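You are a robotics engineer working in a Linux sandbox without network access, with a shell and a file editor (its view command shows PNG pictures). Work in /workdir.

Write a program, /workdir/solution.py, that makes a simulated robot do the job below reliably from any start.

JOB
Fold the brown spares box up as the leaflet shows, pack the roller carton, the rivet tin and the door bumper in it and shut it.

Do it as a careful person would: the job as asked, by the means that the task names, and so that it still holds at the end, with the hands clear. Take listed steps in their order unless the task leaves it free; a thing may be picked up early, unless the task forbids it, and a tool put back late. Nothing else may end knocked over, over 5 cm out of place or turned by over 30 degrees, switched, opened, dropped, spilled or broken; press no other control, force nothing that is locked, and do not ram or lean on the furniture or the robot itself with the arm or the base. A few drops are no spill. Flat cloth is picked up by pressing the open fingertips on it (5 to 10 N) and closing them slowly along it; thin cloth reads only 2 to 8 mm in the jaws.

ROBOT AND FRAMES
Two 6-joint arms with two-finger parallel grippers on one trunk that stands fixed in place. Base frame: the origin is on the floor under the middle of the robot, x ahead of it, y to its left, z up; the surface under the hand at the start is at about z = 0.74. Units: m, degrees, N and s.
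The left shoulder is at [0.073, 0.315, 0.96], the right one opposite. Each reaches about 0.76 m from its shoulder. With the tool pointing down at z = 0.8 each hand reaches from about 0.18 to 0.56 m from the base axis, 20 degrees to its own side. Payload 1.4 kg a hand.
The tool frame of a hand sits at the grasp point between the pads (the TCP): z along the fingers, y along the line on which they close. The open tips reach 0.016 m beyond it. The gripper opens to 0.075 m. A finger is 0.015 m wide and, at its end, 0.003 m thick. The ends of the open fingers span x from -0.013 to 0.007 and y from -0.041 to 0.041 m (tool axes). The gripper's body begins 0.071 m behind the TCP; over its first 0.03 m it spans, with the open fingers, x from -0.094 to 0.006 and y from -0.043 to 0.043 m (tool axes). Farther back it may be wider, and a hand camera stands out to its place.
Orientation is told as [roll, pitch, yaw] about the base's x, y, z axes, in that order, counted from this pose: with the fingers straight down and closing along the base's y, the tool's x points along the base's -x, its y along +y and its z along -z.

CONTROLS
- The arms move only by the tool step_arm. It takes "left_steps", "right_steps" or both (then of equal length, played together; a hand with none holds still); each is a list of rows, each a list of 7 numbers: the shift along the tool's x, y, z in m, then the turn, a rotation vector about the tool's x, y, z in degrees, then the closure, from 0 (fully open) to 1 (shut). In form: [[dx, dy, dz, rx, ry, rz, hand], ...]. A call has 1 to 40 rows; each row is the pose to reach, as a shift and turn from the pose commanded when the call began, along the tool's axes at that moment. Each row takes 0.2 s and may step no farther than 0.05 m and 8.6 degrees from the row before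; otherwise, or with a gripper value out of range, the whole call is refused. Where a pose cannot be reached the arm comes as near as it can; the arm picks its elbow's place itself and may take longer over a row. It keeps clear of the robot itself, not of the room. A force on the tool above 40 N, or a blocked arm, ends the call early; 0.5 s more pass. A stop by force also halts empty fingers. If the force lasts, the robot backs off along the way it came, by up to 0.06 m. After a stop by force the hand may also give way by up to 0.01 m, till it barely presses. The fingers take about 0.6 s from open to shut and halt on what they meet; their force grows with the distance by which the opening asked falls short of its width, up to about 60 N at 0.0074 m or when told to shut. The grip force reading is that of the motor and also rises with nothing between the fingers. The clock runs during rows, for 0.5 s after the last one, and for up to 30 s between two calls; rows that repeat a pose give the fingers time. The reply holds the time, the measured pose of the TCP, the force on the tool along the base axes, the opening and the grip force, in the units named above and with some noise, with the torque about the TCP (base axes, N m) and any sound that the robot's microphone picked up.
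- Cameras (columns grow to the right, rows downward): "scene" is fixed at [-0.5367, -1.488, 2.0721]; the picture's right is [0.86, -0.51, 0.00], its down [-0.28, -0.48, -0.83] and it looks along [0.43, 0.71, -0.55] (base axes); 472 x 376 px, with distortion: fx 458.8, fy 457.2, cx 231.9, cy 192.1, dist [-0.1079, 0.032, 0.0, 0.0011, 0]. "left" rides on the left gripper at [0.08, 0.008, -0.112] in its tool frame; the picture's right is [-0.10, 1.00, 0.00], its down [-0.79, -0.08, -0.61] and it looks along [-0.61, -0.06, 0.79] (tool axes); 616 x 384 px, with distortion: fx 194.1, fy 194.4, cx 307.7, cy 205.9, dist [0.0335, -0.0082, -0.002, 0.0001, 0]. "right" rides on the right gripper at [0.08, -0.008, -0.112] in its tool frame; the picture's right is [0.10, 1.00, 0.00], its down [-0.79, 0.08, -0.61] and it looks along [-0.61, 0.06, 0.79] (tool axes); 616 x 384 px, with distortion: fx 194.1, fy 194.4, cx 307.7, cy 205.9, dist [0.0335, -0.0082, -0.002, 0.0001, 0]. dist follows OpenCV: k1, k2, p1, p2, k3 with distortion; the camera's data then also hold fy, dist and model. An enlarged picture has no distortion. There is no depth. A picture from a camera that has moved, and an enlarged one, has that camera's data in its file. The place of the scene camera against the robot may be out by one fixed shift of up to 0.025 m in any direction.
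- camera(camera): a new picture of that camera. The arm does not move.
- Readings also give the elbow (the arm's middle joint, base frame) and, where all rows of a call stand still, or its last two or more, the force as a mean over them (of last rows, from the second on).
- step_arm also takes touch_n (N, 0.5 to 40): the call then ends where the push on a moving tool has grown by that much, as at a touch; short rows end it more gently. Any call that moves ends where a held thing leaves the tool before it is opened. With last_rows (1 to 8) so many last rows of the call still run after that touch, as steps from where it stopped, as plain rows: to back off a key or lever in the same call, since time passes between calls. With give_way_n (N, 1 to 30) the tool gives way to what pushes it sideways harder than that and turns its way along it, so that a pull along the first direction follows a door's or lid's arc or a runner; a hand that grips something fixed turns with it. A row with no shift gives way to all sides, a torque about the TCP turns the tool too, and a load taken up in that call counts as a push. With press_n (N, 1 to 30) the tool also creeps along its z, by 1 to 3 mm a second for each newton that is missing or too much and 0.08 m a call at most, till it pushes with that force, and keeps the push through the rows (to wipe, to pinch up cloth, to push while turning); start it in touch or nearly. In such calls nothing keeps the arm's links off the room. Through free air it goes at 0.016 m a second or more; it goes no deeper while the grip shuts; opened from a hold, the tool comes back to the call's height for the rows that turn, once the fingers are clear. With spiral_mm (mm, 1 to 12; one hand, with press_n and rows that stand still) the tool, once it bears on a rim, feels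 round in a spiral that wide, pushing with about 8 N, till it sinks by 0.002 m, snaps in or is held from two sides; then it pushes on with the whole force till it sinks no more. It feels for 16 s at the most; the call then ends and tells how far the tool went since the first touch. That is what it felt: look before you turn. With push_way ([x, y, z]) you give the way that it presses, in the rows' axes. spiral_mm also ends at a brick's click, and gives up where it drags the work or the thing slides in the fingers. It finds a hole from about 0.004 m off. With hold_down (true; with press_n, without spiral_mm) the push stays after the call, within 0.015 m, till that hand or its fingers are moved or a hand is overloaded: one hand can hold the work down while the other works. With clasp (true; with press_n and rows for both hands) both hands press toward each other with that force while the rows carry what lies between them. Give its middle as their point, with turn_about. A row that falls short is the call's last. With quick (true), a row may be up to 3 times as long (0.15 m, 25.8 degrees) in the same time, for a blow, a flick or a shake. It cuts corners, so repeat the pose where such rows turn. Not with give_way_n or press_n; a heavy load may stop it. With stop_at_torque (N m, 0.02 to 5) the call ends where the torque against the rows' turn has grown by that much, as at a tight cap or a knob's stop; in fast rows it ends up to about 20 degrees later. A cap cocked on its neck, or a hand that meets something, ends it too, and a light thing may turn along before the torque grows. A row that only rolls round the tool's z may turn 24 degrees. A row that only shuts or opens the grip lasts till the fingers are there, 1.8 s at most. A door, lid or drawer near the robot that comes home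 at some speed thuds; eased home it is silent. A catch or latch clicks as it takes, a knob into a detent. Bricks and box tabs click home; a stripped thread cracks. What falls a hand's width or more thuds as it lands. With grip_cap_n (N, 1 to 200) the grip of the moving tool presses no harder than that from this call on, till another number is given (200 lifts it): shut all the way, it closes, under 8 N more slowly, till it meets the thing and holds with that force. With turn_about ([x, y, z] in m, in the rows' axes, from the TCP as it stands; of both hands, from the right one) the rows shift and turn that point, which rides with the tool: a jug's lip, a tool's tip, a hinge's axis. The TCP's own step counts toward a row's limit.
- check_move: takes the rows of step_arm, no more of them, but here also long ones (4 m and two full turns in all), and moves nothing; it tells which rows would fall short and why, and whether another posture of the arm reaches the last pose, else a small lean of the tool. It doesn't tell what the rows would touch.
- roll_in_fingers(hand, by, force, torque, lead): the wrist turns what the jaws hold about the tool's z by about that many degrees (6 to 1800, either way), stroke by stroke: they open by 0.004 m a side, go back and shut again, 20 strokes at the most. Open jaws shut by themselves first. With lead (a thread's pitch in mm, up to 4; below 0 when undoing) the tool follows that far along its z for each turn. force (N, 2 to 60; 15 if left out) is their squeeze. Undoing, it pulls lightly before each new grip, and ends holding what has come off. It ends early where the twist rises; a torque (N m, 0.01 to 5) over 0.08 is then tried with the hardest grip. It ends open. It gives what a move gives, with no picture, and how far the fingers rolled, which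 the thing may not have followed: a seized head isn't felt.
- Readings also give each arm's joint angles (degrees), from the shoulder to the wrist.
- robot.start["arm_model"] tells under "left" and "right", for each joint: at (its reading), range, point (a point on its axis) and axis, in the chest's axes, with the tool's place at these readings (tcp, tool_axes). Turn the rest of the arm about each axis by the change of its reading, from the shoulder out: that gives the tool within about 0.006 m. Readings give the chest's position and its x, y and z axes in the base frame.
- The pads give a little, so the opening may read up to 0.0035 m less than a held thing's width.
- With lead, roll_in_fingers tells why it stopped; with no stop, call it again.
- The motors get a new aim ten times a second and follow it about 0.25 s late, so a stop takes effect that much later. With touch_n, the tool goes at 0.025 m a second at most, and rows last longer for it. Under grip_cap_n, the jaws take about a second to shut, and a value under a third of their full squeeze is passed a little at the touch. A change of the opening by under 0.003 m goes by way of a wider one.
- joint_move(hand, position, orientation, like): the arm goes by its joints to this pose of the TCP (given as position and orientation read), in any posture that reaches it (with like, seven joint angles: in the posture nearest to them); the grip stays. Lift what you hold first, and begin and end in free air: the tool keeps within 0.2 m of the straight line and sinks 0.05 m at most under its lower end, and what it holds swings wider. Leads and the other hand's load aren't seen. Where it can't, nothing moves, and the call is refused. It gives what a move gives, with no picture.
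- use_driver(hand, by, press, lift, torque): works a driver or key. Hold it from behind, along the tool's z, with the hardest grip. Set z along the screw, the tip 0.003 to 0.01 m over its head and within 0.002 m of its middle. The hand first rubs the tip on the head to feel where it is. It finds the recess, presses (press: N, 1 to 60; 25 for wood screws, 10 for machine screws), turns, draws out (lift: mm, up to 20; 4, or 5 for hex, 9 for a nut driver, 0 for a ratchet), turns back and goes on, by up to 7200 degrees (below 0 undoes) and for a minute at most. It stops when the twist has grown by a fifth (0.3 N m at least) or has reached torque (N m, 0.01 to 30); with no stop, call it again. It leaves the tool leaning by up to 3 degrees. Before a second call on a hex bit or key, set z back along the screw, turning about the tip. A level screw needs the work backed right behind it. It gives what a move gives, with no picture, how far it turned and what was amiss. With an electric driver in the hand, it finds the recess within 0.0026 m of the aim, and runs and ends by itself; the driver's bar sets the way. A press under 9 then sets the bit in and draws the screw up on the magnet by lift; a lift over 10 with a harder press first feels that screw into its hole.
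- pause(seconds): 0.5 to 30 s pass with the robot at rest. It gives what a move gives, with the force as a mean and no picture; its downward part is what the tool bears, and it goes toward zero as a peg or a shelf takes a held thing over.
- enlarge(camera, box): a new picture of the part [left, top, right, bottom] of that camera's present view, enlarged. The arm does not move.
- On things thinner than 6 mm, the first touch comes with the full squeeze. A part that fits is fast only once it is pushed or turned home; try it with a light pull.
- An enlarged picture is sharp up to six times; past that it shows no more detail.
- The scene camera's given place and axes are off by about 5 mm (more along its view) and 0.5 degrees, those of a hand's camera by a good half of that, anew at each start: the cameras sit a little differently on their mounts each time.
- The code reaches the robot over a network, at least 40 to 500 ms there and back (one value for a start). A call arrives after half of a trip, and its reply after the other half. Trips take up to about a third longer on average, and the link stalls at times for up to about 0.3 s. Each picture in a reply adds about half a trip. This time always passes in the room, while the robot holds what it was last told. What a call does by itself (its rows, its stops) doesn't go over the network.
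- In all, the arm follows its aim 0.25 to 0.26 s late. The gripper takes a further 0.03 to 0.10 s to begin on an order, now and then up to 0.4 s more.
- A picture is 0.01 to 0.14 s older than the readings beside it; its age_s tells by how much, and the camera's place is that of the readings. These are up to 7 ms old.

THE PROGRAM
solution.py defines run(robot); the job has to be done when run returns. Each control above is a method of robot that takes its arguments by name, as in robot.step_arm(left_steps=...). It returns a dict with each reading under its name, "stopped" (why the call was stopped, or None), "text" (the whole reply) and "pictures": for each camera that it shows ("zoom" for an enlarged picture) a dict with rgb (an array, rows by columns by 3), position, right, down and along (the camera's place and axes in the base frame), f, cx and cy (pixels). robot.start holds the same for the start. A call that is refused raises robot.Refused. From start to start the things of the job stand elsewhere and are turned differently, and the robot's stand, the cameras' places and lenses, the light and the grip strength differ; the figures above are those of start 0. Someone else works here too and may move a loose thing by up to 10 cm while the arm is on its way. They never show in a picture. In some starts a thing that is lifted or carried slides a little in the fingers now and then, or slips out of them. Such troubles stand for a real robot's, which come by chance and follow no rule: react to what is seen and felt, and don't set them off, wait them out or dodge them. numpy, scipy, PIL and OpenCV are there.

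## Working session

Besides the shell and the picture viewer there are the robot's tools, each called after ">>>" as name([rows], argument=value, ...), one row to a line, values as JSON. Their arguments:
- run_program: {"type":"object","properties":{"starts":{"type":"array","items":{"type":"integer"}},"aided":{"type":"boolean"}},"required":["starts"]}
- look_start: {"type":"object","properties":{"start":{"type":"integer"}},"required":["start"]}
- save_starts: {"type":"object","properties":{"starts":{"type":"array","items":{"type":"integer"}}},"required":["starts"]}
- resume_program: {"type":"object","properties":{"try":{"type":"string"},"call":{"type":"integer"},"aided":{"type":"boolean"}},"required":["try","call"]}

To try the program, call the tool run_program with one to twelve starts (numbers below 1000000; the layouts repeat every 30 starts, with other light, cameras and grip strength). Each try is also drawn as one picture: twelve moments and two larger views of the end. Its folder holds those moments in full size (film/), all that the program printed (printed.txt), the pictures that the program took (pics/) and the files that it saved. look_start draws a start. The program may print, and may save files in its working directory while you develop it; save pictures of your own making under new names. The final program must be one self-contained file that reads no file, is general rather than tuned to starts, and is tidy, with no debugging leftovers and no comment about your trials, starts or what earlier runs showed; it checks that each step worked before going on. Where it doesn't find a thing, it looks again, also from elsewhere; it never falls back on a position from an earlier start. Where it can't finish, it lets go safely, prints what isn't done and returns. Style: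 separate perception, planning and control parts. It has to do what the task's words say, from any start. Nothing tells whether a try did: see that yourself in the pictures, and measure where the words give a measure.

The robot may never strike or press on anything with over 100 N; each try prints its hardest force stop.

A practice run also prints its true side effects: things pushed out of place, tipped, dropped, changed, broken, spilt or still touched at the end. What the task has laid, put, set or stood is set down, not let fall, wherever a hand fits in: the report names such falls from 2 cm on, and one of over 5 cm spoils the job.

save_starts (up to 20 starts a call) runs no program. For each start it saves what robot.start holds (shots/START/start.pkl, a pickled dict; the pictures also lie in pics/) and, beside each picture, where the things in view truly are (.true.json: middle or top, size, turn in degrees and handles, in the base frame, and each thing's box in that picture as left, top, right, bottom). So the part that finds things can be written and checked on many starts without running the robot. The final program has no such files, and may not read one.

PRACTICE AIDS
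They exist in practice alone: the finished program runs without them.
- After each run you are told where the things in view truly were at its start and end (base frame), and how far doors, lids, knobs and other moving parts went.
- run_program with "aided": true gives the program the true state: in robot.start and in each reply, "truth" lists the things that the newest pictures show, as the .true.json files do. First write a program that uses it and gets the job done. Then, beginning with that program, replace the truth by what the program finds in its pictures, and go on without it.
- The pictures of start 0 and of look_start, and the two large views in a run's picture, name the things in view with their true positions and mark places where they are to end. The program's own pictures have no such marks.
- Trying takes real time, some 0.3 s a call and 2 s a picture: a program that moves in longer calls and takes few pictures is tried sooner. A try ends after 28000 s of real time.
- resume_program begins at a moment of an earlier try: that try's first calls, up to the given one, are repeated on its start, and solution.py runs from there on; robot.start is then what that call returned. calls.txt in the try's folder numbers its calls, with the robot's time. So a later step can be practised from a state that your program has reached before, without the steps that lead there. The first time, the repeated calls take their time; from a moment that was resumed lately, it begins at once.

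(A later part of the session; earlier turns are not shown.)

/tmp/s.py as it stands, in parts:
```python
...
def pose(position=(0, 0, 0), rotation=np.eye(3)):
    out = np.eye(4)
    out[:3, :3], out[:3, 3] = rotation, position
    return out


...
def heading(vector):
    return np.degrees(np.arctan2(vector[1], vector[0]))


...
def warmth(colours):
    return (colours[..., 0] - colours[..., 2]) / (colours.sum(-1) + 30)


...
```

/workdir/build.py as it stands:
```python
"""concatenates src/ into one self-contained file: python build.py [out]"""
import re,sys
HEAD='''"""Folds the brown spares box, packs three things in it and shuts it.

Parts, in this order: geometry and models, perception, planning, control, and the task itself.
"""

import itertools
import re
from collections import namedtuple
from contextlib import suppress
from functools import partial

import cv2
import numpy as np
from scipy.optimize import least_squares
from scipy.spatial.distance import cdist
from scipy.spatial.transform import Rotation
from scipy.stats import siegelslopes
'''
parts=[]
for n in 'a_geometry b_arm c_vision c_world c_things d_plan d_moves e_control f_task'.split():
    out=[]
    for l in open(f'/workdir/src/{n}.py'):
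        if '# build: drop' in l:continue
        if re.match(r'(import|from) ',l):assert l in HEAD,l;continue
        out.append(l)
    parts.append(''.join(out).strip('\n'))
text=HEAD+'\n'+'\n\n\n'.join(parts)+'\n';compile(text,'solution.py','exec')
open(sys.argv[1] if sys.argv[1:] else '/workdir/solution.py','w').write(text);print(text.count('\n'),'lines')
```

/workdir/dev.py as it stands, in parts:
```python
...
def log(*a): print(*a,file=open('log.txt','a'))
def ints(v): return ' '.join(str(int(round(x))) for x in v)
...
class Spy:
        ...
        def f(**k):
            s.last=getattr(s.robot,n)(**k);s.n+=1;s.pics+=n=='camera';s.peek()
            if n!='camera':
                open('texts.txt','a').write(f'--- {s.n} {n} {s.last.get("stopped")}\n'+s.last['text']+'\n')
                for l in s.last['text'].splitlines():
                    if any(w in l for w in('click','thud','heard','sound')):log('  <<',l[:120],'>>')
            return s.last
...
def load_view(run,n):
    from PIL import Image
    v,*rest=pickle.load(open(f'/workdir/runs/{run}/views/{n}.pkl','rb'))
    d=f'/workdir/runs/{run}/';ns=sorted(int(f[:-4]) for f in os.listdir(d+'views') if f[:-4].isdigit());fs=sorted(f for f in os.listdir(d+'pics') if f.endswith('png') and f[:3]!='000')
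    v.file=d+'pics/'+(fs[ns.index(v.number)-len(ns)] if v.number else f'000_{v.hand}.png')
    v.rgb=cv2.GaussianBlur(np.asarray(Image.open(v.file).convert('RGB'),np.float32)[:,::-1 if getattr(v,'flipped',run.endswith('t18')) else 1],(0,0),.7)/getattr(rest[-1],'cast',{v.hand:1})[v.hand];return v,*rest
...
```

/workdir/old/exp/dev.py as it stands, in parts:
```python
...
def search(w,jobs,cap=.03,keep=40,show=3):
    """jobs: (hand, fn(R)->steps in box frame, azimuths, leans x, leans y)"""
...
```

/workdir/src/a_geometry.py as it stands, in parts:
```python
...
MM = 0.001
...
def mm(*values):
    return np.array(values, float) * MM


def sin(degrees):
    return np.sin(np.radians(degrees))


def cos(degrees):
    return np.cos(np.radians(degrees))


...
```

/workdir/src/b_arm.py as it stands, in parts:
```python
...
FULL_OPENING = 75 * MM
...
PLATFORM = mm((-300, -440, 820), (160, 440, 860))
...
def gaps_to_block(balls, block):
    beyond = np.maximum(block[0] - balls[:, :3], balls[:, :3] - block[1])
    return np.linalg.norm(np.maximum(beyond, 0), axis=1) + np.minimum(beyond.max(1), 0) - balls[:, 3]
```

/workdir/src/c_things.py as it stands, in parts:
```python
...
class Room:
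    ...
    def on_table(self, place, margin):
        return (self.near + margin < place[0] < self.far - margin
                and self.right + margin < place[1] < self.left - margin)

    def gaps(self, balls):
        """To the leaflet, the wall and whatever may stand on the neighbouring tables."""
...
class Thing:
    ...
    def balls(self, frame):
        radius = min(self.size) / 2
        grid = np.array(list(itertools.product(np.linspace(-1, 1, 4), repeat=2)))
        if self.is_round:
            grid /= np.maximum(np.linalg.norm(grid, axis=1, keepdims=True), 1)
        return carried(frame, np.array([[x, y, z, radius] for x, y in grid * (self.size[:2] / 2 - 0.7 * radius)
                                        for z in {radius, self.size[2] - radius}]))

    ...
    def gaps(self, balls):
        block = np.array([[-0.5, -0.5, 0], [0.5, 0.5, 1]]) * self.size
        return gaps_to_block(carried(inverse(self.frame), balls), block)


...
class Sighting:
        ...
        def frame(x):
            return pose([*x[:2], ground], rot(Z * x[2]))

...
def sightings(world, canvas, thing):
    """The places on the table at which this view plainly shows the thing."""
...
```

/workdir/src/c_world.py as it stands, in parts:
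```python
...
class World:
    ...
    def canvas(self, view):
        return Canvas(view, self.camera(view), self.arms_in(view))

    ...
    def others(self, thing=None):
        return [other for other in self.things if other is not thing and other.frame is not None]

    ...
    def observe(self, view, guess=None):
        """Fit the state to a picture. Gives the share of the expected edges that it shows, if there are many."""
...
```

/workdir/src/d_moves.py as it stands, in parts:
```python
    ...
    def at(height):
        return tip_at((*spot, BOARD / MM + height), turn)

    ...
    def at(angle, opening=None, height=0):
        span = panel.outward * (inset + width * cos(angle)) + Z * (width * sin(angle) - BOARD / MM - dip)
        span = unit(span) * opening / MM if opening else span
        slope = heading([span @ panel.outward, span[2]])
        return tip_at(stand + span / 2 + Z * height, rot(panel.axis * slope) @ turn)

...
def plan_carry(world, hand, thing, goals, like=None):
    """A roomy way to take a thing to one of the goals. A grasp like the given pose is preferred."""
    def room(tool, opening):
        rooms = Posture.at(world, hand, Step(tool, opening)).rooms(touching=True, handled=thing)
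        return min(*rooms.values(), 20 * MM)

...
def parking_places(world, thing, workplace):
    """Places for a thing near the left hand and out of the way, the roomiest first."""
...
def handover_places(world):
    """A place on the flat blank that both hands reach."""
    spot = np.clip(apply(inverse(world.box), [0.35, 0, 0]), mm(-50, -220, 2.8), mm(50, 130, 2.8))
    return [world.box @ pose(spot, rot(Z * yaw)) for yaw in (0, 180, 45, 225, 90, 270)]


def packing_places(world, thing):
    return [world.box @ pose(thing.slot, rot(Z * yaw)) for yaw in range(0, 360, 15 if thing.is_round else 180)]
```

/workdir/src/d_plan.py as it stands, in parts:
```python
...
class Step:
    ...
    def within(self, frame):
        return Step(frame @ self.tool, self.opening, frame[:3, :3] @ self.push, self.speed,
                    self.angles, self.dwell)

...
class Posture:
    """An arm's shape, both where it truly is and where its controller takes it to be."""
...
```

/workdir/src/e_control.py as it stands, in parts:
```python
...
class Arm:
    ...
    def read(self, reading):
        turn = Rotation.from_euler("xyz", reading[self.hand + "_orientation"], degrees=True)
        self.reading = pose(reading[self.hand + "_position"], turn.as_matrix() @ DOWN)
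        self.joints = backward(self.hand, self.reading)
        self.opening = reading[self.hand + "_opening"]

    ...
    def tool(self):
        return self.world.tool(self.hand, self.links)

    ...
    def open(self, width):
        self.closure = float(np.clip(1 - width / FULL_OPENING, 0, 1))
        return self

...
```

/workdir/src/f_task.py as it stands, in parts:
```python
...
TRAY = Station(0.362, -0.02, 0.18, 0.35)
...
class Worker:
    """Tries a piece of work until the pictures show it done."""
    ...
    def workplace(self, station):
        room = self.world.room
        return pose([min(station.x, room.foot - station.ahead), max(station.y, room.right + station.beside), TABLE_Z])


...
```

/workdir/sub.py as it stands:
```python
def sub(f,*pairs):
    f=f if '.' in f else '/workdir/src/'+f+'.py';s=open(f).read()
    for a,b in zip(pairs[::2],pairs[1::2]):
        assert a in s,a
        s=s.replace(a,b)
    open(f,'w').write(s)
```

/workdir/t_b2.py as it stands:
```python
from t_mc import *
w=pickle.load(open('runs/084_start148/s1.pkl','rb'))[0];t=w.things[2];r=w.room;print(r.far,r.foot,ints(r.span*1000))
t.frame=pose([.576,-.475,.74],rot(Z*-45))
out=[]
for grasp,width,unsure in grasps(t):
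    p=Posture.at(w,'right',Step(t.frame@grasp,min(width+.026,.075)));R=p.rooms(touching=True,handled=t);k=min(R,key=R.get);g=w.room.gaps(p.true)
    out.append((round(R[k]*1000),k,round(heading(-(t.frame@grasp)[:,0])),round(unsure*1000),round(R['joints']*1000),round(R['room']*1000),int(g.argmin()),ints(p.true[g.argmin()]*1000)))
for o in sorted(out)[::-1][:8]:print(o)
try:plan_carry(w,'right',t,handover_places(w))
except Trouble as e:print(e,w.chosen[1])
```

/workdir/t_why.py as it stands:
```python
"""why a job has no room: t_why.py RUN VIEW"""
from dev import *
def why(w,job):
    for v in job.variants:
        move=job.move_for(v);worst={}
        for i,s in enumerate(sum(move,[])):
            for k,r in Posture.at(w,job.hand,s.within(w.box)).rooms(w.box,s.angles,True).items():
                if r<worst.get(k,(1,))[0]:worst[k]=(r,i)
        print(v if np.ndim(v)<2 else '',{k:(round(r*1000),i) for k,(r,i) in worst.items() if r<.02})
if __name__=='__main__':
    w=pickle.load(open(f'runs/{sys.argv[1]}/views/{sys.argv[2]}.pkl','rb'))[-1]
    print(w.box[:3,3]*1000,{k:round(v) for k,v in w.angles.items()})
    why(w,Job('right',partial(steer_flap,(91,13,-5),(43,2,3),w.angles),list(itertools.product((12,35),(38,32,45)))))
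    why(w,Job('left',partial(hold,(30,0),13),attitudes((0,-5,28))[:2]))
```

```bash
cd /workdir && cat > t_s2.py <<'E'
from t_mc import *
import dev
run='084_start138';ims=[]
for n in(315,319):
    v,*rest=dev.load_view(run,n);w=rest[-1];c=w.canvas(v);t=w.things[0];wa=warmth(c.rgb)
    m=t.coloured(c)[0];ys,xs=np.nonzero(cv2.erode((wa<-.2).astype(np.uint8),np.ones((5,5),np.uint8)));y,x=int(np.median(ys)),int(np.median(xs));sl=np.s_[max(0,y-70):y+70,x-70:x+70]
    print(getattr(v,'flipped',None),w.cast,[(round(s.overlap,2),ints(s.size*1000)) for s in sightings(w,c,t)]);print(ints(wa[y+14,x-45:x+45:3]*1000));print(ints(c.light[y+14,x-45:x+45:3]*100))
    ims+=[cv2.resize(a,(280,280)) for a in(c.rgb[sl].clip(0,255).astype(np.uint8)[...,::-1],np.dstack([m[sl]*255]*3).astype(np.uint8))]
cv2.imwrite('pics/m.png',np.hstack(ims))
E
python t_s2.py
```

```text
True {'left': array([1., 1., 1.], dtype=float32), 'right': array([1., 1., 1.], dtype=float32)} [(np.float64(0.79), '75 22 48')]
-67 -69 -70 -67 -69 -66 -69 -69 -98 -261 -317 -314 -192 -59 -83 -310 -350 -342 -125 -1 6 23 25 4 9 -36 -65 -66 -69 -66
98 97 95 95 94 90 81 73 68 56 58 64 83 131 121 64 62 62 88 142 140 118 115 141 130 48 70 81 84 85
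True {'left': array([1., 1., 1.], dtype=float32), 'right': array([1., 1., 1.], dtype=float32)} [(np.float64(0.77), '75 22 48')]
-59 -66 -64 -64 -63 -66 -66 -71 -69 -71 -82 -206 -232 -215 -226 -224 -204 -141 -7 -2 -14 -31 -57 -69 -65 -67 -67 -66 -65 -61
88 93 96 99 102 102 101 99 96 93 92 76 80 82 71 67 66 63 98 94 87 87 83 87 93 96 96 98 98 97
```

View /workdir/pics/m.png

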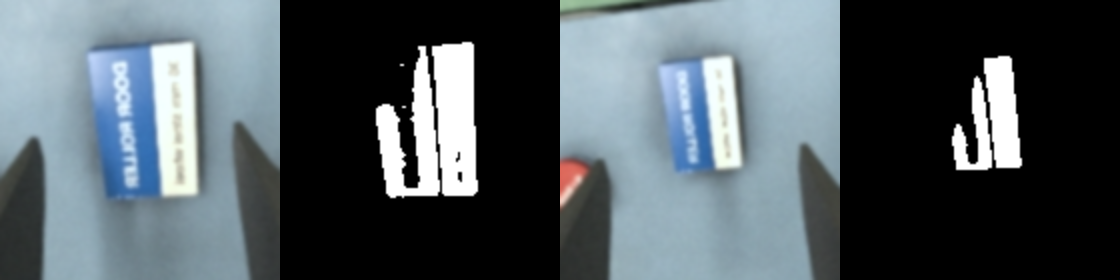

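```bash
cd /workdir && python - <<'E'
from sub import sub
sub('c_things','''    blue = warmth(canvas.rgb) < -0.2
    beside = cv2.dilate(blue.astype(np.uint8), np.ones((61, 61), np.uint8)) > 0
    return [blue | beside & (np.abs(warmth(canvas.rgb)) < 0.045) & (canvas.light > 1.05)]
''','''    """The second mask allows for a sheen on the blue."""
    tint = warmth(canvas.rgb)
    near_blue = cv2.dilate((tint < -0.2).astype(np.uint8), np.ones((61, 61), np.uint8)) > 0
    label = (tint > -0.045) & (tint < 0.055) & (canvas.light > 1.05)
    return [near_blue & (label | (tint < level)) for level in (-0.2, -0.115)]
''','''            return score * (1 if size is thing.rests[0] else 0.86), frame(x), size
''','''            return score * (1 if size is thing.rests[0] else 0.9 * (size[1] / size[2]) ** 0.2), frame(x), size
''')
E
python t_s2.py | grep float64 | cut -c90-; cat > t_s3.py <<'E'
from t_mc import *
import dev,os,re
for run in sorted(glob.glob('runs/08[23]_*'))[int(sys.argv[1])::2]:
    run=run[5:];L=open(f'runs/{run}/log.txt').read();m=re.search(r'# packing the roller carton (\d+)',L)
    if not m:continue
    n0=int(m.group(1));out=[];old=re.findall(r'carton (\d+ -?\d+) ov (\S+).*?(\*?) err (\S+ \S+ \S+)',L[m.start():])[:2]
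    for n in sorted(int(f[:-4]) for f in os.listdir(f'runs/{run}/views') if f[:-4].isdigit() and int(f[:-4])>n0)[:2]:
        v,*rest=dev.load_view(run,n);w=rest[-1];w.observe(v);s=sorted(sightings(w,w.canvas(v),w.things[0]),key=lambda s:-s.merit)
        out.append(' / '.join(f'{ints(q.frame[:2,3]*1000)} {q.overlap:.2f}'+'*'*int(q.size[2]>.03) for q in s))
    print(run[-3:],out,[' '.join(o) for o in old])
E
(python t_s3.py 0 & python t_s3.py 1; wait); sed -i 's/^except Trouble as e.*/&\nelse:print("found",w.chosen[1])/' t_b2.py; python t_b2.py | tail -1
```

```text
t32)} [(np.float64(0.79), '75 22 48'), (np.float64(0.94), '75 48 22')]
t32)} [(np.float64(0.77), '75 22 48'), (np.float64(0.85), '75 48 22')]
123 ['377 375 0.96 / 377 373 0.83', '377 376 0.96 / 377 374 0.85'] ['377 373 0.83  2 -1 -1', '376 374 0.85  1 0 1']
125 ['522 215 0.97 / 524 216 0.84', '342 83 0.86 / 346 84 0.75'] ['528 220 0.84  5 0 0', '350 87 0.75  8 -1 -1']
127 ['510 251 0.97 / 511 252 0.95', '342 84 0.90 / 344 85 0.80'] ['511 263 0.95  3 0 -0', '347 93 0.79  7 0 1']
129 ['407 301 0.98 / 408 301 0.84', '340 89 0.90 / 342 87 0.77'] ['419 303 0.84  3 1 0', '354 89 0.76  6 -2 -1']
151 ['357 290 0.98 / 357 291 0.88', '342 81 0.87 / 346 81 0.75'] ['352 299 0.88  3 0 -1', '346 90 0.75  8 -1 1']
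158 ['478 254 0.96 / 480 252 0.84', '340 89 0.91 / 343 81 0.73*'] ['493 237 0.84  3 -1 0', '350 70 0.73 * 7 -9 2']
122 ['508 236 0.88 / 510 236 0.83', '343 86 0.88 / 346 87 0.75'] ['521 231 0.83  4 -1 1', '355 83 0.75  8 -2 -0']
124 ['434 322 0.98 / 435 322 0.90', '341 90 0.90 / 342 90 0.79'] ['448 313 0.90  3 0 -0', '350 83 0.79  5 -1 -1']
126 ['307 297 0.98 / 308 297 0.87', '344 87 0.86 / 348 86 0.73'] ['313 293 0.87  2 0 -1', '353 82 0.73  7 -3 -2']
128 ['496 251 0.97 / 497 250 0.93', '342 89 0.91 / 346 88 0.76'] ['510 234 0.93  4 -1 0', '353 77 0.75  8 -3 -1']
130 ['398 406 0.97 / 398 405 0.94', '323 84 0.91 / 322 76 0.76*'] ['400 403 0.94  0 -1 -0', '324 74 0.75 * 4 -8 -1']
150 ['454 417 0.97 / 454 417 0.93', '340 86 0.90 / 342 87 0.78'] ['457 419 0.93  0 0 0', '346 89 0.78  7 0 -1']
154 ['435 321 0.96 / 437 321 0.86', '340 88 0.84 / 343 88 0.71'] ['449 312 0.86  3 -1 -0', '350 82 0.71  7 1 -2']
found 0.008444434375697512
```

```bash
cd /workdir && cat > t_c.py <<'E'
from t_mc import *
import time
w=pickle.load(open('runs/084_start139/s15.pkl','rb'))[0];t=w.things[1]
for xy in[(226,197),(215,200),(200,230),(235,300)]:
  t.frame=pose(mm(*xy,740));t0=time.time()
  try:mv=plan_carry(w,'left',t,packing_places(w,t))
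  except Trouble as e:print(xy,e);continue
  print(xy,[round(gaps_to_block(Posture.at(w,'left',s.within(w.box)).told_hand,PLATFORM).min()*1000) for s in sum(mv,[])[:9]],round(heading(-mv[0][0].tool[:,0])),round(time.time()-t0,1))
E
python t_c.py; grep -B9 "robot's body" runs/084_start139/texts.txt | head -3; python - <<'E'
from sub import sub
sub('d_moves','''        taking = room(thing.frame @ grasp, min(width + 26 * MM, FULL_OPENING))
''','''        taking = min(room(thing.frame @ grasp, min(width + 26 * MM, FULL_OPENING)),
                     room(pose(Z * 50 * MM) @ thing.frame @ grasp, FULL_OPENING))
''')
E
python t_c.py
```

```text
(226, 197) [17, 14, 13, 26, 26, 26, 68, 83, 100] -59 3.4
(215, 200) the hands have no room to work
(200, 230) the hands have no room to work
(235, 300) [15, 14, 14, 21, 24, 28, 40, 51, 61] 91 0.8
clock: 889.3
left_position: [0.2281, 0.1949, 0.8076]
left_orientation: [0.6, -0.2, -73.2]
(226, 197) [17, 14, 13, 26, 26, 26, 68, 83, 100] -59 3.7
(215, 200) the hands have no room to work
(200, 230) the hands have no room to work
(235, 300) [15, 14, 14, 21, 24, 28, 40, 51, 61] 91 0.9
```

```bash
cd /workdir && python - <<'E'
from sub import sub
sub('d_moves','''        ways = itertools.product([0], (0, -15, -28, -38, -45), range(0, 360, 15))
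''','''        ways = [*itertools.product([0], (0, -15, -28, -38, -45), range(0, 360, 15)),
                *itertools.product((10, -10, 18, -18), [0], range(0, 360, 15))]
''','''        unsure = (0.2 * abs(tilt) + 1.5 * abs(roll)) * MM''','''        unsure = (0.2 * abs(tilt) + 1.1 * abs(roll)) * MM''')
E
python t_c.py; cat > t_c2.py <<'E'
from t_mc import *
import time
k=int(sys.argv[1]);rng=np.random.default_rng(k);bad=0;n=0;t0=time.time()
fs=sorted(glob.glob('runs/08[24]_*/s1.pkl'))[k::2]
while time.time()-t0<70:
    f=fs[rng.integers(len(fs))];w=pickle.load(open(f,'rb'))[0];t=w.things[rng.integers(3)]
    if t.frame is None:continue
    a=rng.uniform(0,360);d=rng.uniform(.04,.1);t.frame=pose([d*cos(a),d*sin(a),0])@t.frame;b=t.balls(t.frame)
    if not w.room.on_table(t.frame[:3,3],.04) or w.room.gaps(b).min()<.01 or min(o.gaps(b).min() for o in w.others(t))<.01:continue
    wk=Worker.__new__(Worker);wk.world=w;n+=1
    for hand,goals in[('left',parking_places(w,t,wk.workplace(TRAY))),('right',handover_places(w))]:
        try:plan_carry(w,hand,t,goals);break
        except Trouble:pass
    else:bad+=1;print(f[-10:-7],t.name,ints(t.frame[:2,3]*1000),round(heading(t.frame[:,0])),'room',round(w.room.gaps(b).min()*1000),'other',round(min(o.gaps(b).min() for o in w.others(t))*1000))
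print(bad,'of',n)
E
(python t_c2.py 0 & python t_c2.py 1; wait)
```

```text
(226, 197) [26, 24, 23, 39, 39, 45, 77, 91, 99] -59 2.8
(215, 200) [15, 13, 12, 28, 28, 36, 51, 84, 93] -59 2.4
(200, 230) the hands have no room to work
(235, 300) [15, 14, 14, 21, 24, 28, 40, 51, 61] 91 1.6
0 of 42
0 of 48
```

```bash
cd /workdir && (python dry.py 18 & python dry.py 28 -r; wait); python build.py && python -c "import solution;print(solution.run)" && cp solution.py old/solution_085.py && cp -r src old/src_085; grep -c "build: drop\|dev\b" solution.py; head -3 solution.py; awk 'length>121' solution.py | wc -l
```

```text
18 cpu 58 s 570 calls 216 pics 112 {'sliding the box': 4} {' the side-:plat l': 6}
28 cpu 67 s 557 calls 212 pics 112 {'sliding the box': 4} {' the side+:plat l': 4}
2517 lines
<function run at 0x7f299127f560>
0
"""Folds the brown spares box, packs three things in it and shuts it.

Parts, in this order: geometry and models, perception, planning, control, and the task itself.
2
```

>>> run_program(starts=[208,168,140,141,142,144,145,146,147,152,153,155])

```text
start 208: the program ran to its end; ended at 1112 s after 377 calls; force stops 0; side effects: none; picture: runs/085_start208/film.png
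truly, at the start (base frame, m): brown spares box middle [0.36, -0.114, 0.741], turned -176.0 degrees; roller carton middle [0.285, 0.165, 0.751], turned -125.0 degrees; brown spares box inside top [0.36, -0.116, 0.743], turned -176.0 degrees; rivet tin middle [0.395, 0.184, 0.75], turned 75.0 degrees; door bumper middle [0.532, -0.436, 0.75], turned -45.0 degrees; brown spares box back wall middle [0.368, -0.217, 0.741], turned to -0.0 degrees (shut 90.0, open 0.0); brown spares box right front ear middle [0.235, -0.021, 0.741], turned to -0.0 degrees (shut 90.0, open 0.0); brown spares box lid middle [0.376, -0.315, 0.741], turned to 0.0 degrees (shut 90.0, open 0.0); brown spares box inner wall middle [0.348, 0.048, 0.741], turned to -0.0 degrees (shut 90.0, open 0.0); brown spares box wall top middle [0.35, 0.018, 0.741], turned to -0.0 degrees (shut 90.0, open 0.0); brown spares box front wall middle [0.352, -0.012, 0.741], turned to -0.0 degrees (shut 90.0, open 0.0); brown spares box right lid wing middle [0.269, -0.327, 0.741], turned to 0.0 degrees (shut 90.0, open 0.0); brown spares box right back ear middle [0.25, -0.226, 0.741], turned to 0.0 degrees (shut 90.0, open 0.0); brown spares box lid flap middle [0.383, -0.408, 0.741], turned to 0.0 degrees (shut 90.0, open 0.0); brown spares box left lid wing middle [0.483, -0.31, 0.741], turned to 0.0 degrees (shut 90.0, open 0.0); brown spares box right side middle [0.242, -0.124, 0.741], turned to 0.0 degrees (shut 90.0, open 0.0)
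truly, at the end (base frame, m): brown spares box wall top middle [0.358, 0.152, 0.795], turned to 79.8 degrees (shut 90.0, open 0.0); brown spares box front wall middle [0.358, 0.155, 0.768], turned to 89.6 degrees (shut 90.0, open 0.0); brown spares box inner wall middle [0.358, 0.148, 0.77], turned to 99.3 degrees (shut 90.0, open 0.0); brown spares box lid flap middle [0.359, 0.143, 0.766], turned to 85.1 degrees (shut 90.0, open 0.0); brown spares box lid middle [0.36, 0.071, 0.791], turned to 94.7 degrees (shut 90.0, open 0.0); brown spares box right side middle [0.268, 0.077, 0.768], turned to 89.7 degrees (shut 90.0, open 0.0); brown spares box right lid wing middle [0.272, 0.072, 0.771], turned to 88.1 degrees (shut 90.0, open 0.0); brown spares box left side middle [0.451, 0.08, 0.768], turned to 89.7 degrees (shut 90.0, open 0.0); grey care caddy middle [0.355, 0.491, 0.756], turned -90.0 degrees; leaflet middle [0.605, -0.15, 0.885], turned -93.0 degrees; brown spares box back wall middle [0.361, 0.001, 0.768], turned to 87.9 degrees (shut 90.0, open 0.0)
truly, parts that move: brown spares box back wall turns from 90 (shut) to 0 (open) degrees: -0 at the start, -1.6 to 90.5 on the way, 87.9 at the end; brown spares box right front ear turns from 90 (shut) to 0 (open) degrees: -0 at the start, -3.3 to 134.4 on the way, 89.6 at the end; brown spares box lid turns from 90 (shut) to 0 (open) degrees: 0 at the start, -2.9 to 94.7 on the way, 94.7 at the end; brown spares box inner wall turns from 90 (shut) to 0 (open) degrees: -0 at the start, -0 to 108.8 on the way, 99.3 at the end; brown spares box wall top turns from 90 (shut) to 0 (open) degrees: -0 at the start, -0 to 96.1 on the way, 79.8 at the end; brown spares box front wall turns from 90 (shut) to 0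 (open) degrees: -0 at the start, -0.3 to 94.5 on the way, 89.6 at the end; brown spares box right lid wing turns from 90 (shut) to 0 (open) degrees: 0 at the start, 0 to 147.4 on the way, 88.1 at the end; brown spares box right back ear turns from 90 (shut) to 0 (open) degrees: 0 at the start, -3.3 to 150.9 on the way, 90 at the end
packing the roller carton: a move was cut short (stopped in row 10 (left hand): the held thing left the tool; the commanded pose is now the measured one)
packing the rivet tin: the grip missed
The box is folded, packed and shut.

start 168: the program ran to its end; ended at 995 s after 360 calls; force stops 0; side effects: none; picture: runs/085_start168/film.png
truly, at the start (base frame, m): brown spares box middle [0.423, -0.131, 0.741], turned -22.0 degrees; roller carton middle [0.364, 0.248, 0.751], turned -15.0 degrees; brown spares box inside top [0.424, -0.13, 0.743], turned -22.0 degrees; rivet tin middle [0.495, 0.286, 0.75], turned -4.0 degrees; door bumper middle [0.376, -0.396, 0.75], turned -160.0 degrees; brown spares box left lid wing middle [0.401, 0.099, 0.741], turned to 0.0 degrees (shut 90.0, open 0.0); brown spares box left side middle [0.314, -0.086, 0.741], turned to -0.0 degrees (shut 90.0, open 0.0); brown spares box left back ear middle [0.353, 0.008, 0.741], turned to 0.0 degrees (shut 90.0, open 0.0); brown spares box left front ear middle [0.275, -0.181, 0.741], turned to -0.0 degrees (shut 90.0, open 0.0); brown spares box front wall middle [0.384, -0.227, 0.741], turned to -0.0 degrees (shut 90.0, open 0.0); brown spares box wall top middle [0.373, -0.254, 0.741], turned to -0.0 degrees (shut 90.0, open 0.0); brown spares box lid middle [0.499, 0.055, 0.741], turned to 0.0 degrees (shut 90.0, open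 0.0); brown spares box inner wall middle [0.362, -0.282, 0.741], turned to -0.0 degrees (shut 90.0, open 0.0); brown spares box back wall middle [0.462, -0.036, 0.741], turned to -0.0 degrees (shut 90.0, open 0.0); brown spares box lid flap middle [0.535, 0.142, 0.741], turned to 0.0 degrees (shut 90.0, open 0.0); brown spares box right side middle [0.533, -0.176, 0.741], turned to -0.0 degrees (shut 90.0, open 0.0)
truly, at the end (base frame, m): brown spares box wall top middle [0.372, -0.176, 0.795], turned to 80.4 degrees (shut 90.0, open 0.0); brown spares box front wall middle [0.372, -0.179, 0.768], turned to 89.6 degrees (shut 90.0, open 0.0); brown spares box inner wall middle [0.372, -0.172, 0.77], turned to 99.0 degrees (shut 90.0, open 0.0); brown spares box lid middle [0.373, -0.096, 0.791], turned to 94.8 degrees (shut 90.0, open 0.0); brown spares box left side middle [0.282, -0.101, 0.768], turned to 89.7 degrees (shut 90.0, open 0.0); brown spares box left lid wing middle [0.286, -0.097, 0.771], turned to 88.1 degrees (shut 90.0, open 0.0); brown spares box right side middle [0.465, -0.104, 0.768], turned to 89.7 degrees (shut 90.0, open 0.0); brown spares box back wall middle [0.374, -0.025, 0.768], turned to 87.8 degrees (shut 90.0, open 0.0); grey care caddy middle [0.455, 0.591, 0.756], turned -90.0 degrees; leaflet middle [0.715, -0.098, 0.885], turned -90.0 degrees
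truly, parts that move: brown spares box left lid wing turns from 90 (shut) to 0 (open) degrees: 0 at the start, 0 to 147.3 on the way, 88.1 at the end; brown spares box left side turns from 90 (shut) to 0 (open) degrees: -0 at the start, -0 to 136 on the way, 89.7 at the end; brown spares box left back ear turns from 90 (shut) to 0 (open) degrees: 0 at the start, -3 to 151.3 on the way, 89.9 at the end; brown spares box left front ear turns from 90 (shut) to 0 (open) degrees: -0 at the start, -3 to 134.3 on the way, 89.6 at the end; brown spares box front wall turns from 90 (shut) to 0 (open) degrees: -0 at the start, -0.3 to 94.9 on the way, 89.6 at the end; brown spares box wall top turns from 90 (shut) to 0 (open) degrees: -0 at the start, -0 to 97 on the way, 80.4 at the end; brown spares box lid turns from 90 (shut) to 0 (open) degrees: 0 at the start, -1.3 to 94.8 on the way, 94.8 at the end; brown spares box inner wall turns from 90 (shut) to 0 (open) degrees: -0 at the start, -0 to 102.8 on the way, 99 at the end
moving the rivet tin aside: the box is not as it was
The box is folded, packed and shut.

start 140: the program ran to its end; ended at 978 s after 327 calls; force stops 0; side effects: none; picture: runs/085_start140/film.png
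truly, at the start (base frame, m): brown spares box middle [0.427, -0.011, 0.741], turned 170.0 degrees; roller carton middle [0.437, 0.292, 0.751], turned 117.0 degrees; brown spares box inside top [0.427, -0.013, 0.743], turned 170.0 degrees; rivet tin middle [0.338, 0.215, 0.75], turned 88.0 degrees; door bumper middle [0.522, -0.452, 0.75], turned -127.0 degrees; brown spares box right back ear middle [0.293, -0.092, 0.741], turned to 0.0 degrees (shut 90.0, open 0.0); brown spares box right lid wing middle [0.286, -0.194, 0.741], turned to 0.0 degrees (shut 90.0, open 0.0); brown spares box back wall middle [0.409, -0.113, 0.741], turned to -0.0 degrees (shut 90.0, open 0.0); brown spares box right front ear middle [0.329, 0.11, 0.741], turned to -0.0 degrees (shut 90.0, open 0.0); brown spares box lid middle [0.392, -0.21, 0.741], turned to -0.0 degrees (shut 90.0, open 0.0); brown spares box right side middle [0.311, 0.009, 0.741], turned to -0.0 degrees (shut 90.0, open 0.0); brown spares box wall top middle [0.451, 0.12, 0.741], turned to -0.0 degrees (shut 90.0, open 0.0); brown spares box inner wall middle [0.456, 0.149, 0.741], turned to -0.0 degrees (shut 90.0, open 0.0); brown spares box front wall middle [0.445, 0.09, 0.741], turned to -0.0 degrees (shut 90.0, open 0.0); brown spares box lid flap middle [0.376, -0.302, 0.741], turned to 0.0 degrees (shut 90.0, open 0.0); brown spares box left lid wing middle [0.497, -0.232, 0.741], turned to 0.0 degrees (shut 90.0, open 0.0)
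truly, at the end (base frame, m): brown spares box wall top middle [0.375, 0.148, 0.795], turned to 81.0 degrees (shut 90.0, open 0.0); brown spares box front wall middle [0.375, 0.151, 0.768], turned to 89.5 degrees (shut 90.0, open 0.0); brown spares box inner wall middle [0.375, 0.144, 0.769], turned to 98.1 degrees (shut 90.0, open 0.0); brown spares box lid flap middle [0.375, 0.14, 0.766], turned to 85.8 degrees (shut 90.0, open 0.0); brown spares box lid middle [0.375, 0.068, 0.791], turned to 94.2 degrees (shut 90.0, open 0.0); brown spares box right side middle [0.283, 0.074, 0.768], turned to 89.7 degrees (shut 90.0, open 0.0); brown spares box right lid wing middle [0.287, 0.07, 0.771], turned to 88.1 degrees (shut 90.0, open 0.0); brown spares box left side middle [0.466, 0.074, 0.768], turned to 89.7 degrees (shut 90.0, open 0.0); brown spares box back wall middle [0.375, -0.003, 0.768], turned to 88.5 degrees (shut 90.0, open 0.0); grey care caddy middle [0.455, 0.591, 0.756], turned -90.0 degrees; leaflet middle [0.702, -0.076, 0.885], turned -91.0 degrees
truly, parts that move: brown spares box right back ear turns from 90 (shut) to 0 (open) degrees: 0 at the start, -2 to 151.8 on the way, 89.9 at the end; brown spares box right lid wing turns from 90 (shut) to 0 (open) degrees: 0 at the start, 0 to 148.9 on the way, 88.1 at the end; brown spares box back wall turns from 90 (shut) to 0 (open) degrees: -0 at the start, -1.4 to 90.5 on the way, 88.5 at the end; brown spares box right front ear turns from 90 (shut) to 0 (open) degrees: -0 at the start, -2 to 134.5 on the way, 89.6 at the end; brown spares box lid turns from 90 (shut) to 0 (open) degrees: -0 at the start, -1.8 to 94.2 on the way, 94.2 at the end; brown spares box right side turns from 90 (shut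) to 0 (open) degrees: -0 at the start, -0 to 135.4 on the way, 89.7 at the end; brown spares box wall top turns from 90 (shut) to 0 (open) degrees: -0 at the start, -0 to 97 on the way, 81 at the end; brown spares box inner wall turns from 90 (shut) to 0 (open) degrees: -0 at the start, -0 to 106.5 on the way, 98.1 at the end
The box is folded, packed and shut.

start 141: the program ran to its end; ended at 1142 s after 399 calls; force stops 0; side effects: none; picture: runs/085_start141/film.png
truly, at the start (base frame, m): brown spares box middle [0.451, -0.051, 0.741], turned 179.0 degrees; roller carton middle [0.547, 0.227, 0.751], turned -30.0 degrees; brown spares box inside top [0.451, -0.053, 0.743], turned 179.0 degrees; rivet tin middle [0.37, 0.222, 0.75], turned 114.0 degrees; door bumper middle [0.461, -0.438, 0.75], turned 27.0 degrees; brown spares box right back ear middle [0.332, -0.152, 0.741], turned to 0.0 degrees (shut 90.0, open 0.0); brown spares box right front ear middle [0.334, 0.053, 0.741], turned to -0.0 degrees (shut 90.0, open 0.0); brown spares box right side middle [0.333, -0.049, 0.741], turned to 0.0 degrees (shut 90.0, open 0.0); brown spares box wall top middle [0.453, 0.082, 0.741], turned to -0.0 degrees (shut 90.0, open 0.0); brown spares box inner wall middle [0.453, 0.112, 0.741], turned to -0.0 degrees (shut 90.0, open 0.0); brown spares box right lid wing middle [0.342, -0.254, 0.741], turned to 0.0 degrees (shut 90.0, open 0.0); brown spares box front wall middle [0.452, 0.052, 0.741], turned to -0.0 degrees (shut 90.0, open 0.0); brown spares box back wall middle [0.45, -0.154, 0.741], turned to -0.0 degrees (shut 90.0, open 0.0); brown spares box lid middle [0.449, -0.252, 0.741], turned to 0.0 degrees (shut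 90.0, open 0.0); brown spares box left front ear middle [0.57, 0.05, 0.741], turned to -0.0 degrees (shut 90.0, open 0.0); brown spares box lid flap middle [0.448, -0.346, 0.741], turned to 0.0 degrees (shut 90.0, open 0.0)
truly, at the end (base frame, m): brown spares box wall top middle [0.374, 0.147, 0.795], turned to 80.3 degrees (shut 90.0, open 0.0); brown spares box front wall middle [0.374, 0.15, 0.768], turned to 89.6 degrees (shut 90.0, open 0.0); brown spares box inner wall middle [0.374, 0.143, 0.77], turned to 98.8 degrees (shut 90.0, open 0.0); brown spares box lid flap middle [0.374, 0.139, 0.766], turned to 86.2 degrees (shut 90.0, open 0.0); brown spares box lid middle [0.374, 0.067, 0.791], turned to 93.8 degrees (shut 90.0, open 0.0); brown spares box right side middle [0.283, 0.073, 0.768], turned to 89.7 degrees (shut 90.0, open 0.0); brown spares box right lid wing middle [0.287, 0.069, 0.771], turned to 88.1 degrees (shut 90.0, open 0.0); brown spares box left side middle [0.466, 0.073, 0.768], turned to 89.7 degrees (shut 90.0, open 0.0); brown spares box back wall middle [0.374, -0.004, 0.768], turned to 88.8 degrees (shut 90.0, open 0.0); grey care caddy middle [0.455, 0.591, 0.756], turned -90.0 degrees; leaflet middle [0.713, -0.11, 0.885], turned -91.0 degrees
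truly, parts that move: brown spares box right back ear turns from 90 (shut) to 0 (open) degrees: 0 at the start, -1.4 to 151.7 on the way, 90.5 at the end; brown spares box right front ear turns from 90 (shut) to 0 (open) degrees: -0 at the start, -1.4 to 134.2 on the way, 89.6 at the end; brown spares box right side turns from 90 (shut) to 0 (open) degrees: 0 at the start, 0 to 135 on the way, 89.7 at the end; brown spares box wall top turns from 90 (shut) to 0 (open) degrees: -0 at the start, -0 to 96.9 on the way, 80.3 at the end; brown spares box inner wall turns from 90 (shut) to 0 (open) degrees: -0 at the start, -0 to 102.9 on the way, 98.8 at the end; brown spares box right lid wing turns from 90 (shut) to 0 (open) degrees: 0 at the start, 0 to 147 on the way, 88.1 at the end; brown spares box front wall turns from 90 (shut) to 0 (open) degrees: -0 at the start, -0.2 to 94.6 on the way, 89.6 at the end; brown spares box back wall turns from 90 (shut) to 0 (open) degrees: -0 at the start, -1.1 to 90.5 on the way, 88.8 at the end
The box is folded, packed and shut.

start 142: the program ran to its end; ended at 907 s after 331 calls; force stops 0; side effects: none; picture: runs/085_start142/film.png
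truly, at the start (base frame, m): brown spares box middle [0.473, -0.009, 0.741], turned 178.0 degrees; roller carton middle [0.45, 0.348, 0.751], turned 79.0 degrees; brown spares box inside top [0.472, -0.01, 0.743], turned 178.0 degrees; rivet tin middle [0.642, 0.382, 0.75], turned -172.0 degrees; door bumper middle [0.428, -0.397, 0.75], turned -164.0 degrees; brown spares box right back ear middle [0.351, -0.107, 0.741], turned to 0.0 degrees (shut 90.0, open 0.0); brown spares box right side middle [0.354, -0.005, 0.741], turned to 0.0 degrees (shut 90.0, open 0.0); brown spares box right lid wing middle [0.358, -0.209, 0.741], turned to 0.0 degrees (shut 90.0, open 0.0); brown spares box back wall middle [0.469, -0.112, 0.741], turned to -0.0 degrees (shut 90.0, open 0.0); brown spares box lid middle [0.466, -0.21, 0.741], turned to 0.0 degrees (shut 90.0, open 0.0); brown spares box right front ear middle [0.358, 0.098, 0.741], turned to -0.0 degrees (shut 90.0, open 0.0); grey care caddy middle [0.455, 0.641, 0.756], turned -90.0 degrees; brown spares box front wall middle [0.476, 0.095, 0.741], turned to -0.0 degrees (shut 90.0, open 0.0); brown spares box lid flap middle [0.462, -0.303, 0.741], turned to 0.0 degrees (shut 90.0, open 0.0); brown spares box left back ear middle [0.587, -0.115, 0.741], turned to 0.0 degrees (shut 90.0, open 0.0); brown spares box wall top middle [0.477, 0.124, 0.741], turned to -0.0 degrees (shut 90.0, open 0.0)
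truly, at the end (base frame, m): brown spares box wall top middle [0.38, 0.156, 0.795], turned to 80.9 degrees (shut 90.0, open 0.0); brown spares box front wall middle [0.38, 0.16, 0.768], turned to 89.5 degrees (shut 90.0, open 0.0); brown spares box inner wall middle [0.381, 0.153, 0.769], turned to 98.3 degrees (shut 90.0, open 0.0); brown spares box lid flap middle [0.381, 0.149, 0.766], turned to 87.3 degrees (shut 90.0, open 0.0); brown spares box lid middle [0.382, 0.078, 0.791], turned to 92.9 degrees (shut 90.0, open 0.0); brown spares box right lid wing middle [0.294, 0.078, 0.771], turned to 88.0 degrees (shut 90.0, open 0.0); brown spares box right side middle [0.29, 0.081, 0.768], turned to 89.6 degrees (shut 90.0, open 0.0); brown spares box left side middle [0.474, 0.085, 0.768], turned to 89.6 degrees (shut 90.0, open 0.0); brown spares box back wall middle [0.384, 0.006, 0.768], turned to 89.8 degrees (shut 90.0, open 0.0); strike plunger middle [0.375, -0.645, 0.745], turned -87.0 degrees
truly, parts that move: brown spares box right back ear turns from 90 (shut) to 0 (open) degrees: 0 at the start, -7 to 151.2 on the way, 89.6 at the end; brown spares box right side turns from 90 (shut) to 0 (open) degrees: 0 at the start, 0 to 138 on the way, 89.6 at the end; brown spares box right lid wing turns from 90 (shut) to 0 (open) degrees: 0 at the start, 0 to 146.9 on the way, 88 at the end; brown spares box back wall turns from 90 (shut) to 0 (open) degrees: -0 at the start, -1 to 90.5 on the way, 89.8 at the end; brown spares box lid turns from 90 (shut) to 0 (open) degrees: 0 at the start, -1.7 to 92.9 on the way, 92.9 at the end; brown spares box right front ear turns from 90 (shut) to 0 (open) degrees: -0 at the start, -7 to 134.1 on the way, 89.6 at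 the end; brown spares box front wall turns from 90 (shut) to 0 (open) degrees: -0 at the start, -0.2 to 94.3 on the way, 89.5 at the end; brown spares box lid flap turns from 90 (shut) to 0 (open) degrees: 0 at the start, -1.1 to 108.2 on the way, 87.3 at the end
The box is folded, packed and shut.

start 144: the program ran to its end; ended at 931 s after 318 calls; force stops 0; side effects: none; picture: runs/085_start144/film.png
truly, at the start (base frame, m): brown spares box middle [0.443, 0.001, 0.741], turned -176.0 degrees; roller carton middle [0.434, 0.289, 0.751], turned -118.0 degrees; brown spares box inside top [0.443, 0.0, 0.743], turned -176.0 degrees; rivet tin middle [0.554, 0.323, 0.75], turned -109.0 degrees; door bumper middle [0.408, -0.417, 0.75], turned 85.0 degrees; brown spares box right back ear middle [0.332, -0.109, 0.741], turned to 0.0 degrees (shut 90.0, open 0.0); brown spares box right lid wing middle [0.35, -0.21, 0.741], turned to 0.0 degrees (shut 90.0, open 0.0); brown spares box right side middle [0.325, -0.006, 0.741], turned to 0.0 degrees (shut 90.0, open 0.0); brown spares box back wall middle [0.45, -0.102, 0.741], turned to -0.0 degrees (shut 90.0, open 0.0); brown spares box lid middle [0.457, -0.2, 0.741], turned to 0.0 degrees (shut 90.0, open 0.0); brown spares box right front ear middle [0.319, 0.096, 0.741], turned to -0.0 degrees (shut 90.0, open 0.0); brown spares box lid flap middle [0.463, -0.293, 0.741], turned to 0.0 degrees (shut 90.0, open 0.0); brown spares box front wall middle [0.437, 0.104, 0.741], turned to -0.0 degrees (shut 90.0, open 0.0); brown spares box left back ear middle [0.568, -0.093, 0.741], turned to 0.0 degrees (shut 90.0, open 0.0); brown spares box left lid wing middle [0.564, -0.196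, 0.741], turned to 0.0 degrees (shut 90.0, open 0.0); brown spares box wall top middle [0.435, 0.134, 0.741], turned to -0.0 degrees (shut 90.0, open 0.0)
truly, at the end (base frame, m): brown spares box wall top middle [0.37, 0.146, 0.795], turned to 83.0 degrees (shut 90.0, open 0.0); brown spares box front wall middle [0.37, 0.149, 0.768], turned to 89.5 degrees (shut 90.0, open 0.0); brown spares box inner wall middle [0.37, 0.142, 0.769], turned to 96.1 degrees (shut 90.0, open 0.0); brown spares box lid flap middle [0.37, 0.139, 0.766], turned to 87.4 degrees (shut 90.0, open 0.0); brown spares box lid middle [0.37, 0.067, 0.791], turned to 92.8 degrees (shut 90.0, open 0.0); brown spares box right lid wing middle [0.282, 0.069, 0.771], turned to 88.1 degrees (shut 90.0, open 0.0); brown spares box right side middle [0.278, 0.072, 0.768], turned to 89.5 degrees (shut 90.0, open 0.0); brown spares box left side middle [0.462, 0.073, 0.768], turned to 89.5 degrees (shut 90.0, open 0.0); brown spares box back wall middle [0.37, -0.004, 0.768], turned to 89.9 degrees (shut 90.0, open 0.0); strike plunger middle [0.375, -0.645, 0.745], turned -87.0 degrees
truly, parts that move: brown spares box right back ear turns from 90 (shut) to 0 (open) degrees: 0 at the start, -2.2 to 151.3 on the way, 89.6 at the end; brown spares box right lid wing turns from 90 (shut) to 0 (open) degrees: 0 at the start, 0 to 149.1 on the way, 88.1 at the end; brown spares box right side turns from 90 (shut) to 0 (open) degrees: 0 at the start, 0 to 135.5 on the way, 89.5 at the end; brown spares box back wall turns from 90 (shut) to 0 (open) degrees: -0 at the start, -1.2 to 90.5 on the way, 89.9 at the end; brown spares box lid turns from 90 (shut) to 0 (open) degrees: 0 at the start, -1.6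 to 92.8 on the way, 92.8 at the end; brown spares box right front ear turns from 90 (shut) to 0 (open) degrees: -0 at the start, -2.2 to 134.5 on the way, 89.6 at the end; brown spares box lid flap turns from 90 (shut) to 0 (open) degrees: 0 at the start, -1.9 to 106.8 on the way, 87.4 at the end; brown spares box front wall turns from 90 (shut) to 0 (open) degrees: -0 at the start, -0.2 to 94.3 on the way, 89.5 at the end
The box is folded, packed and shut.

start 145: the program ran to its end; ended at 1008 s after 338 calls; force stops 0; side effects: none; picture: runs/085_start145/film.png
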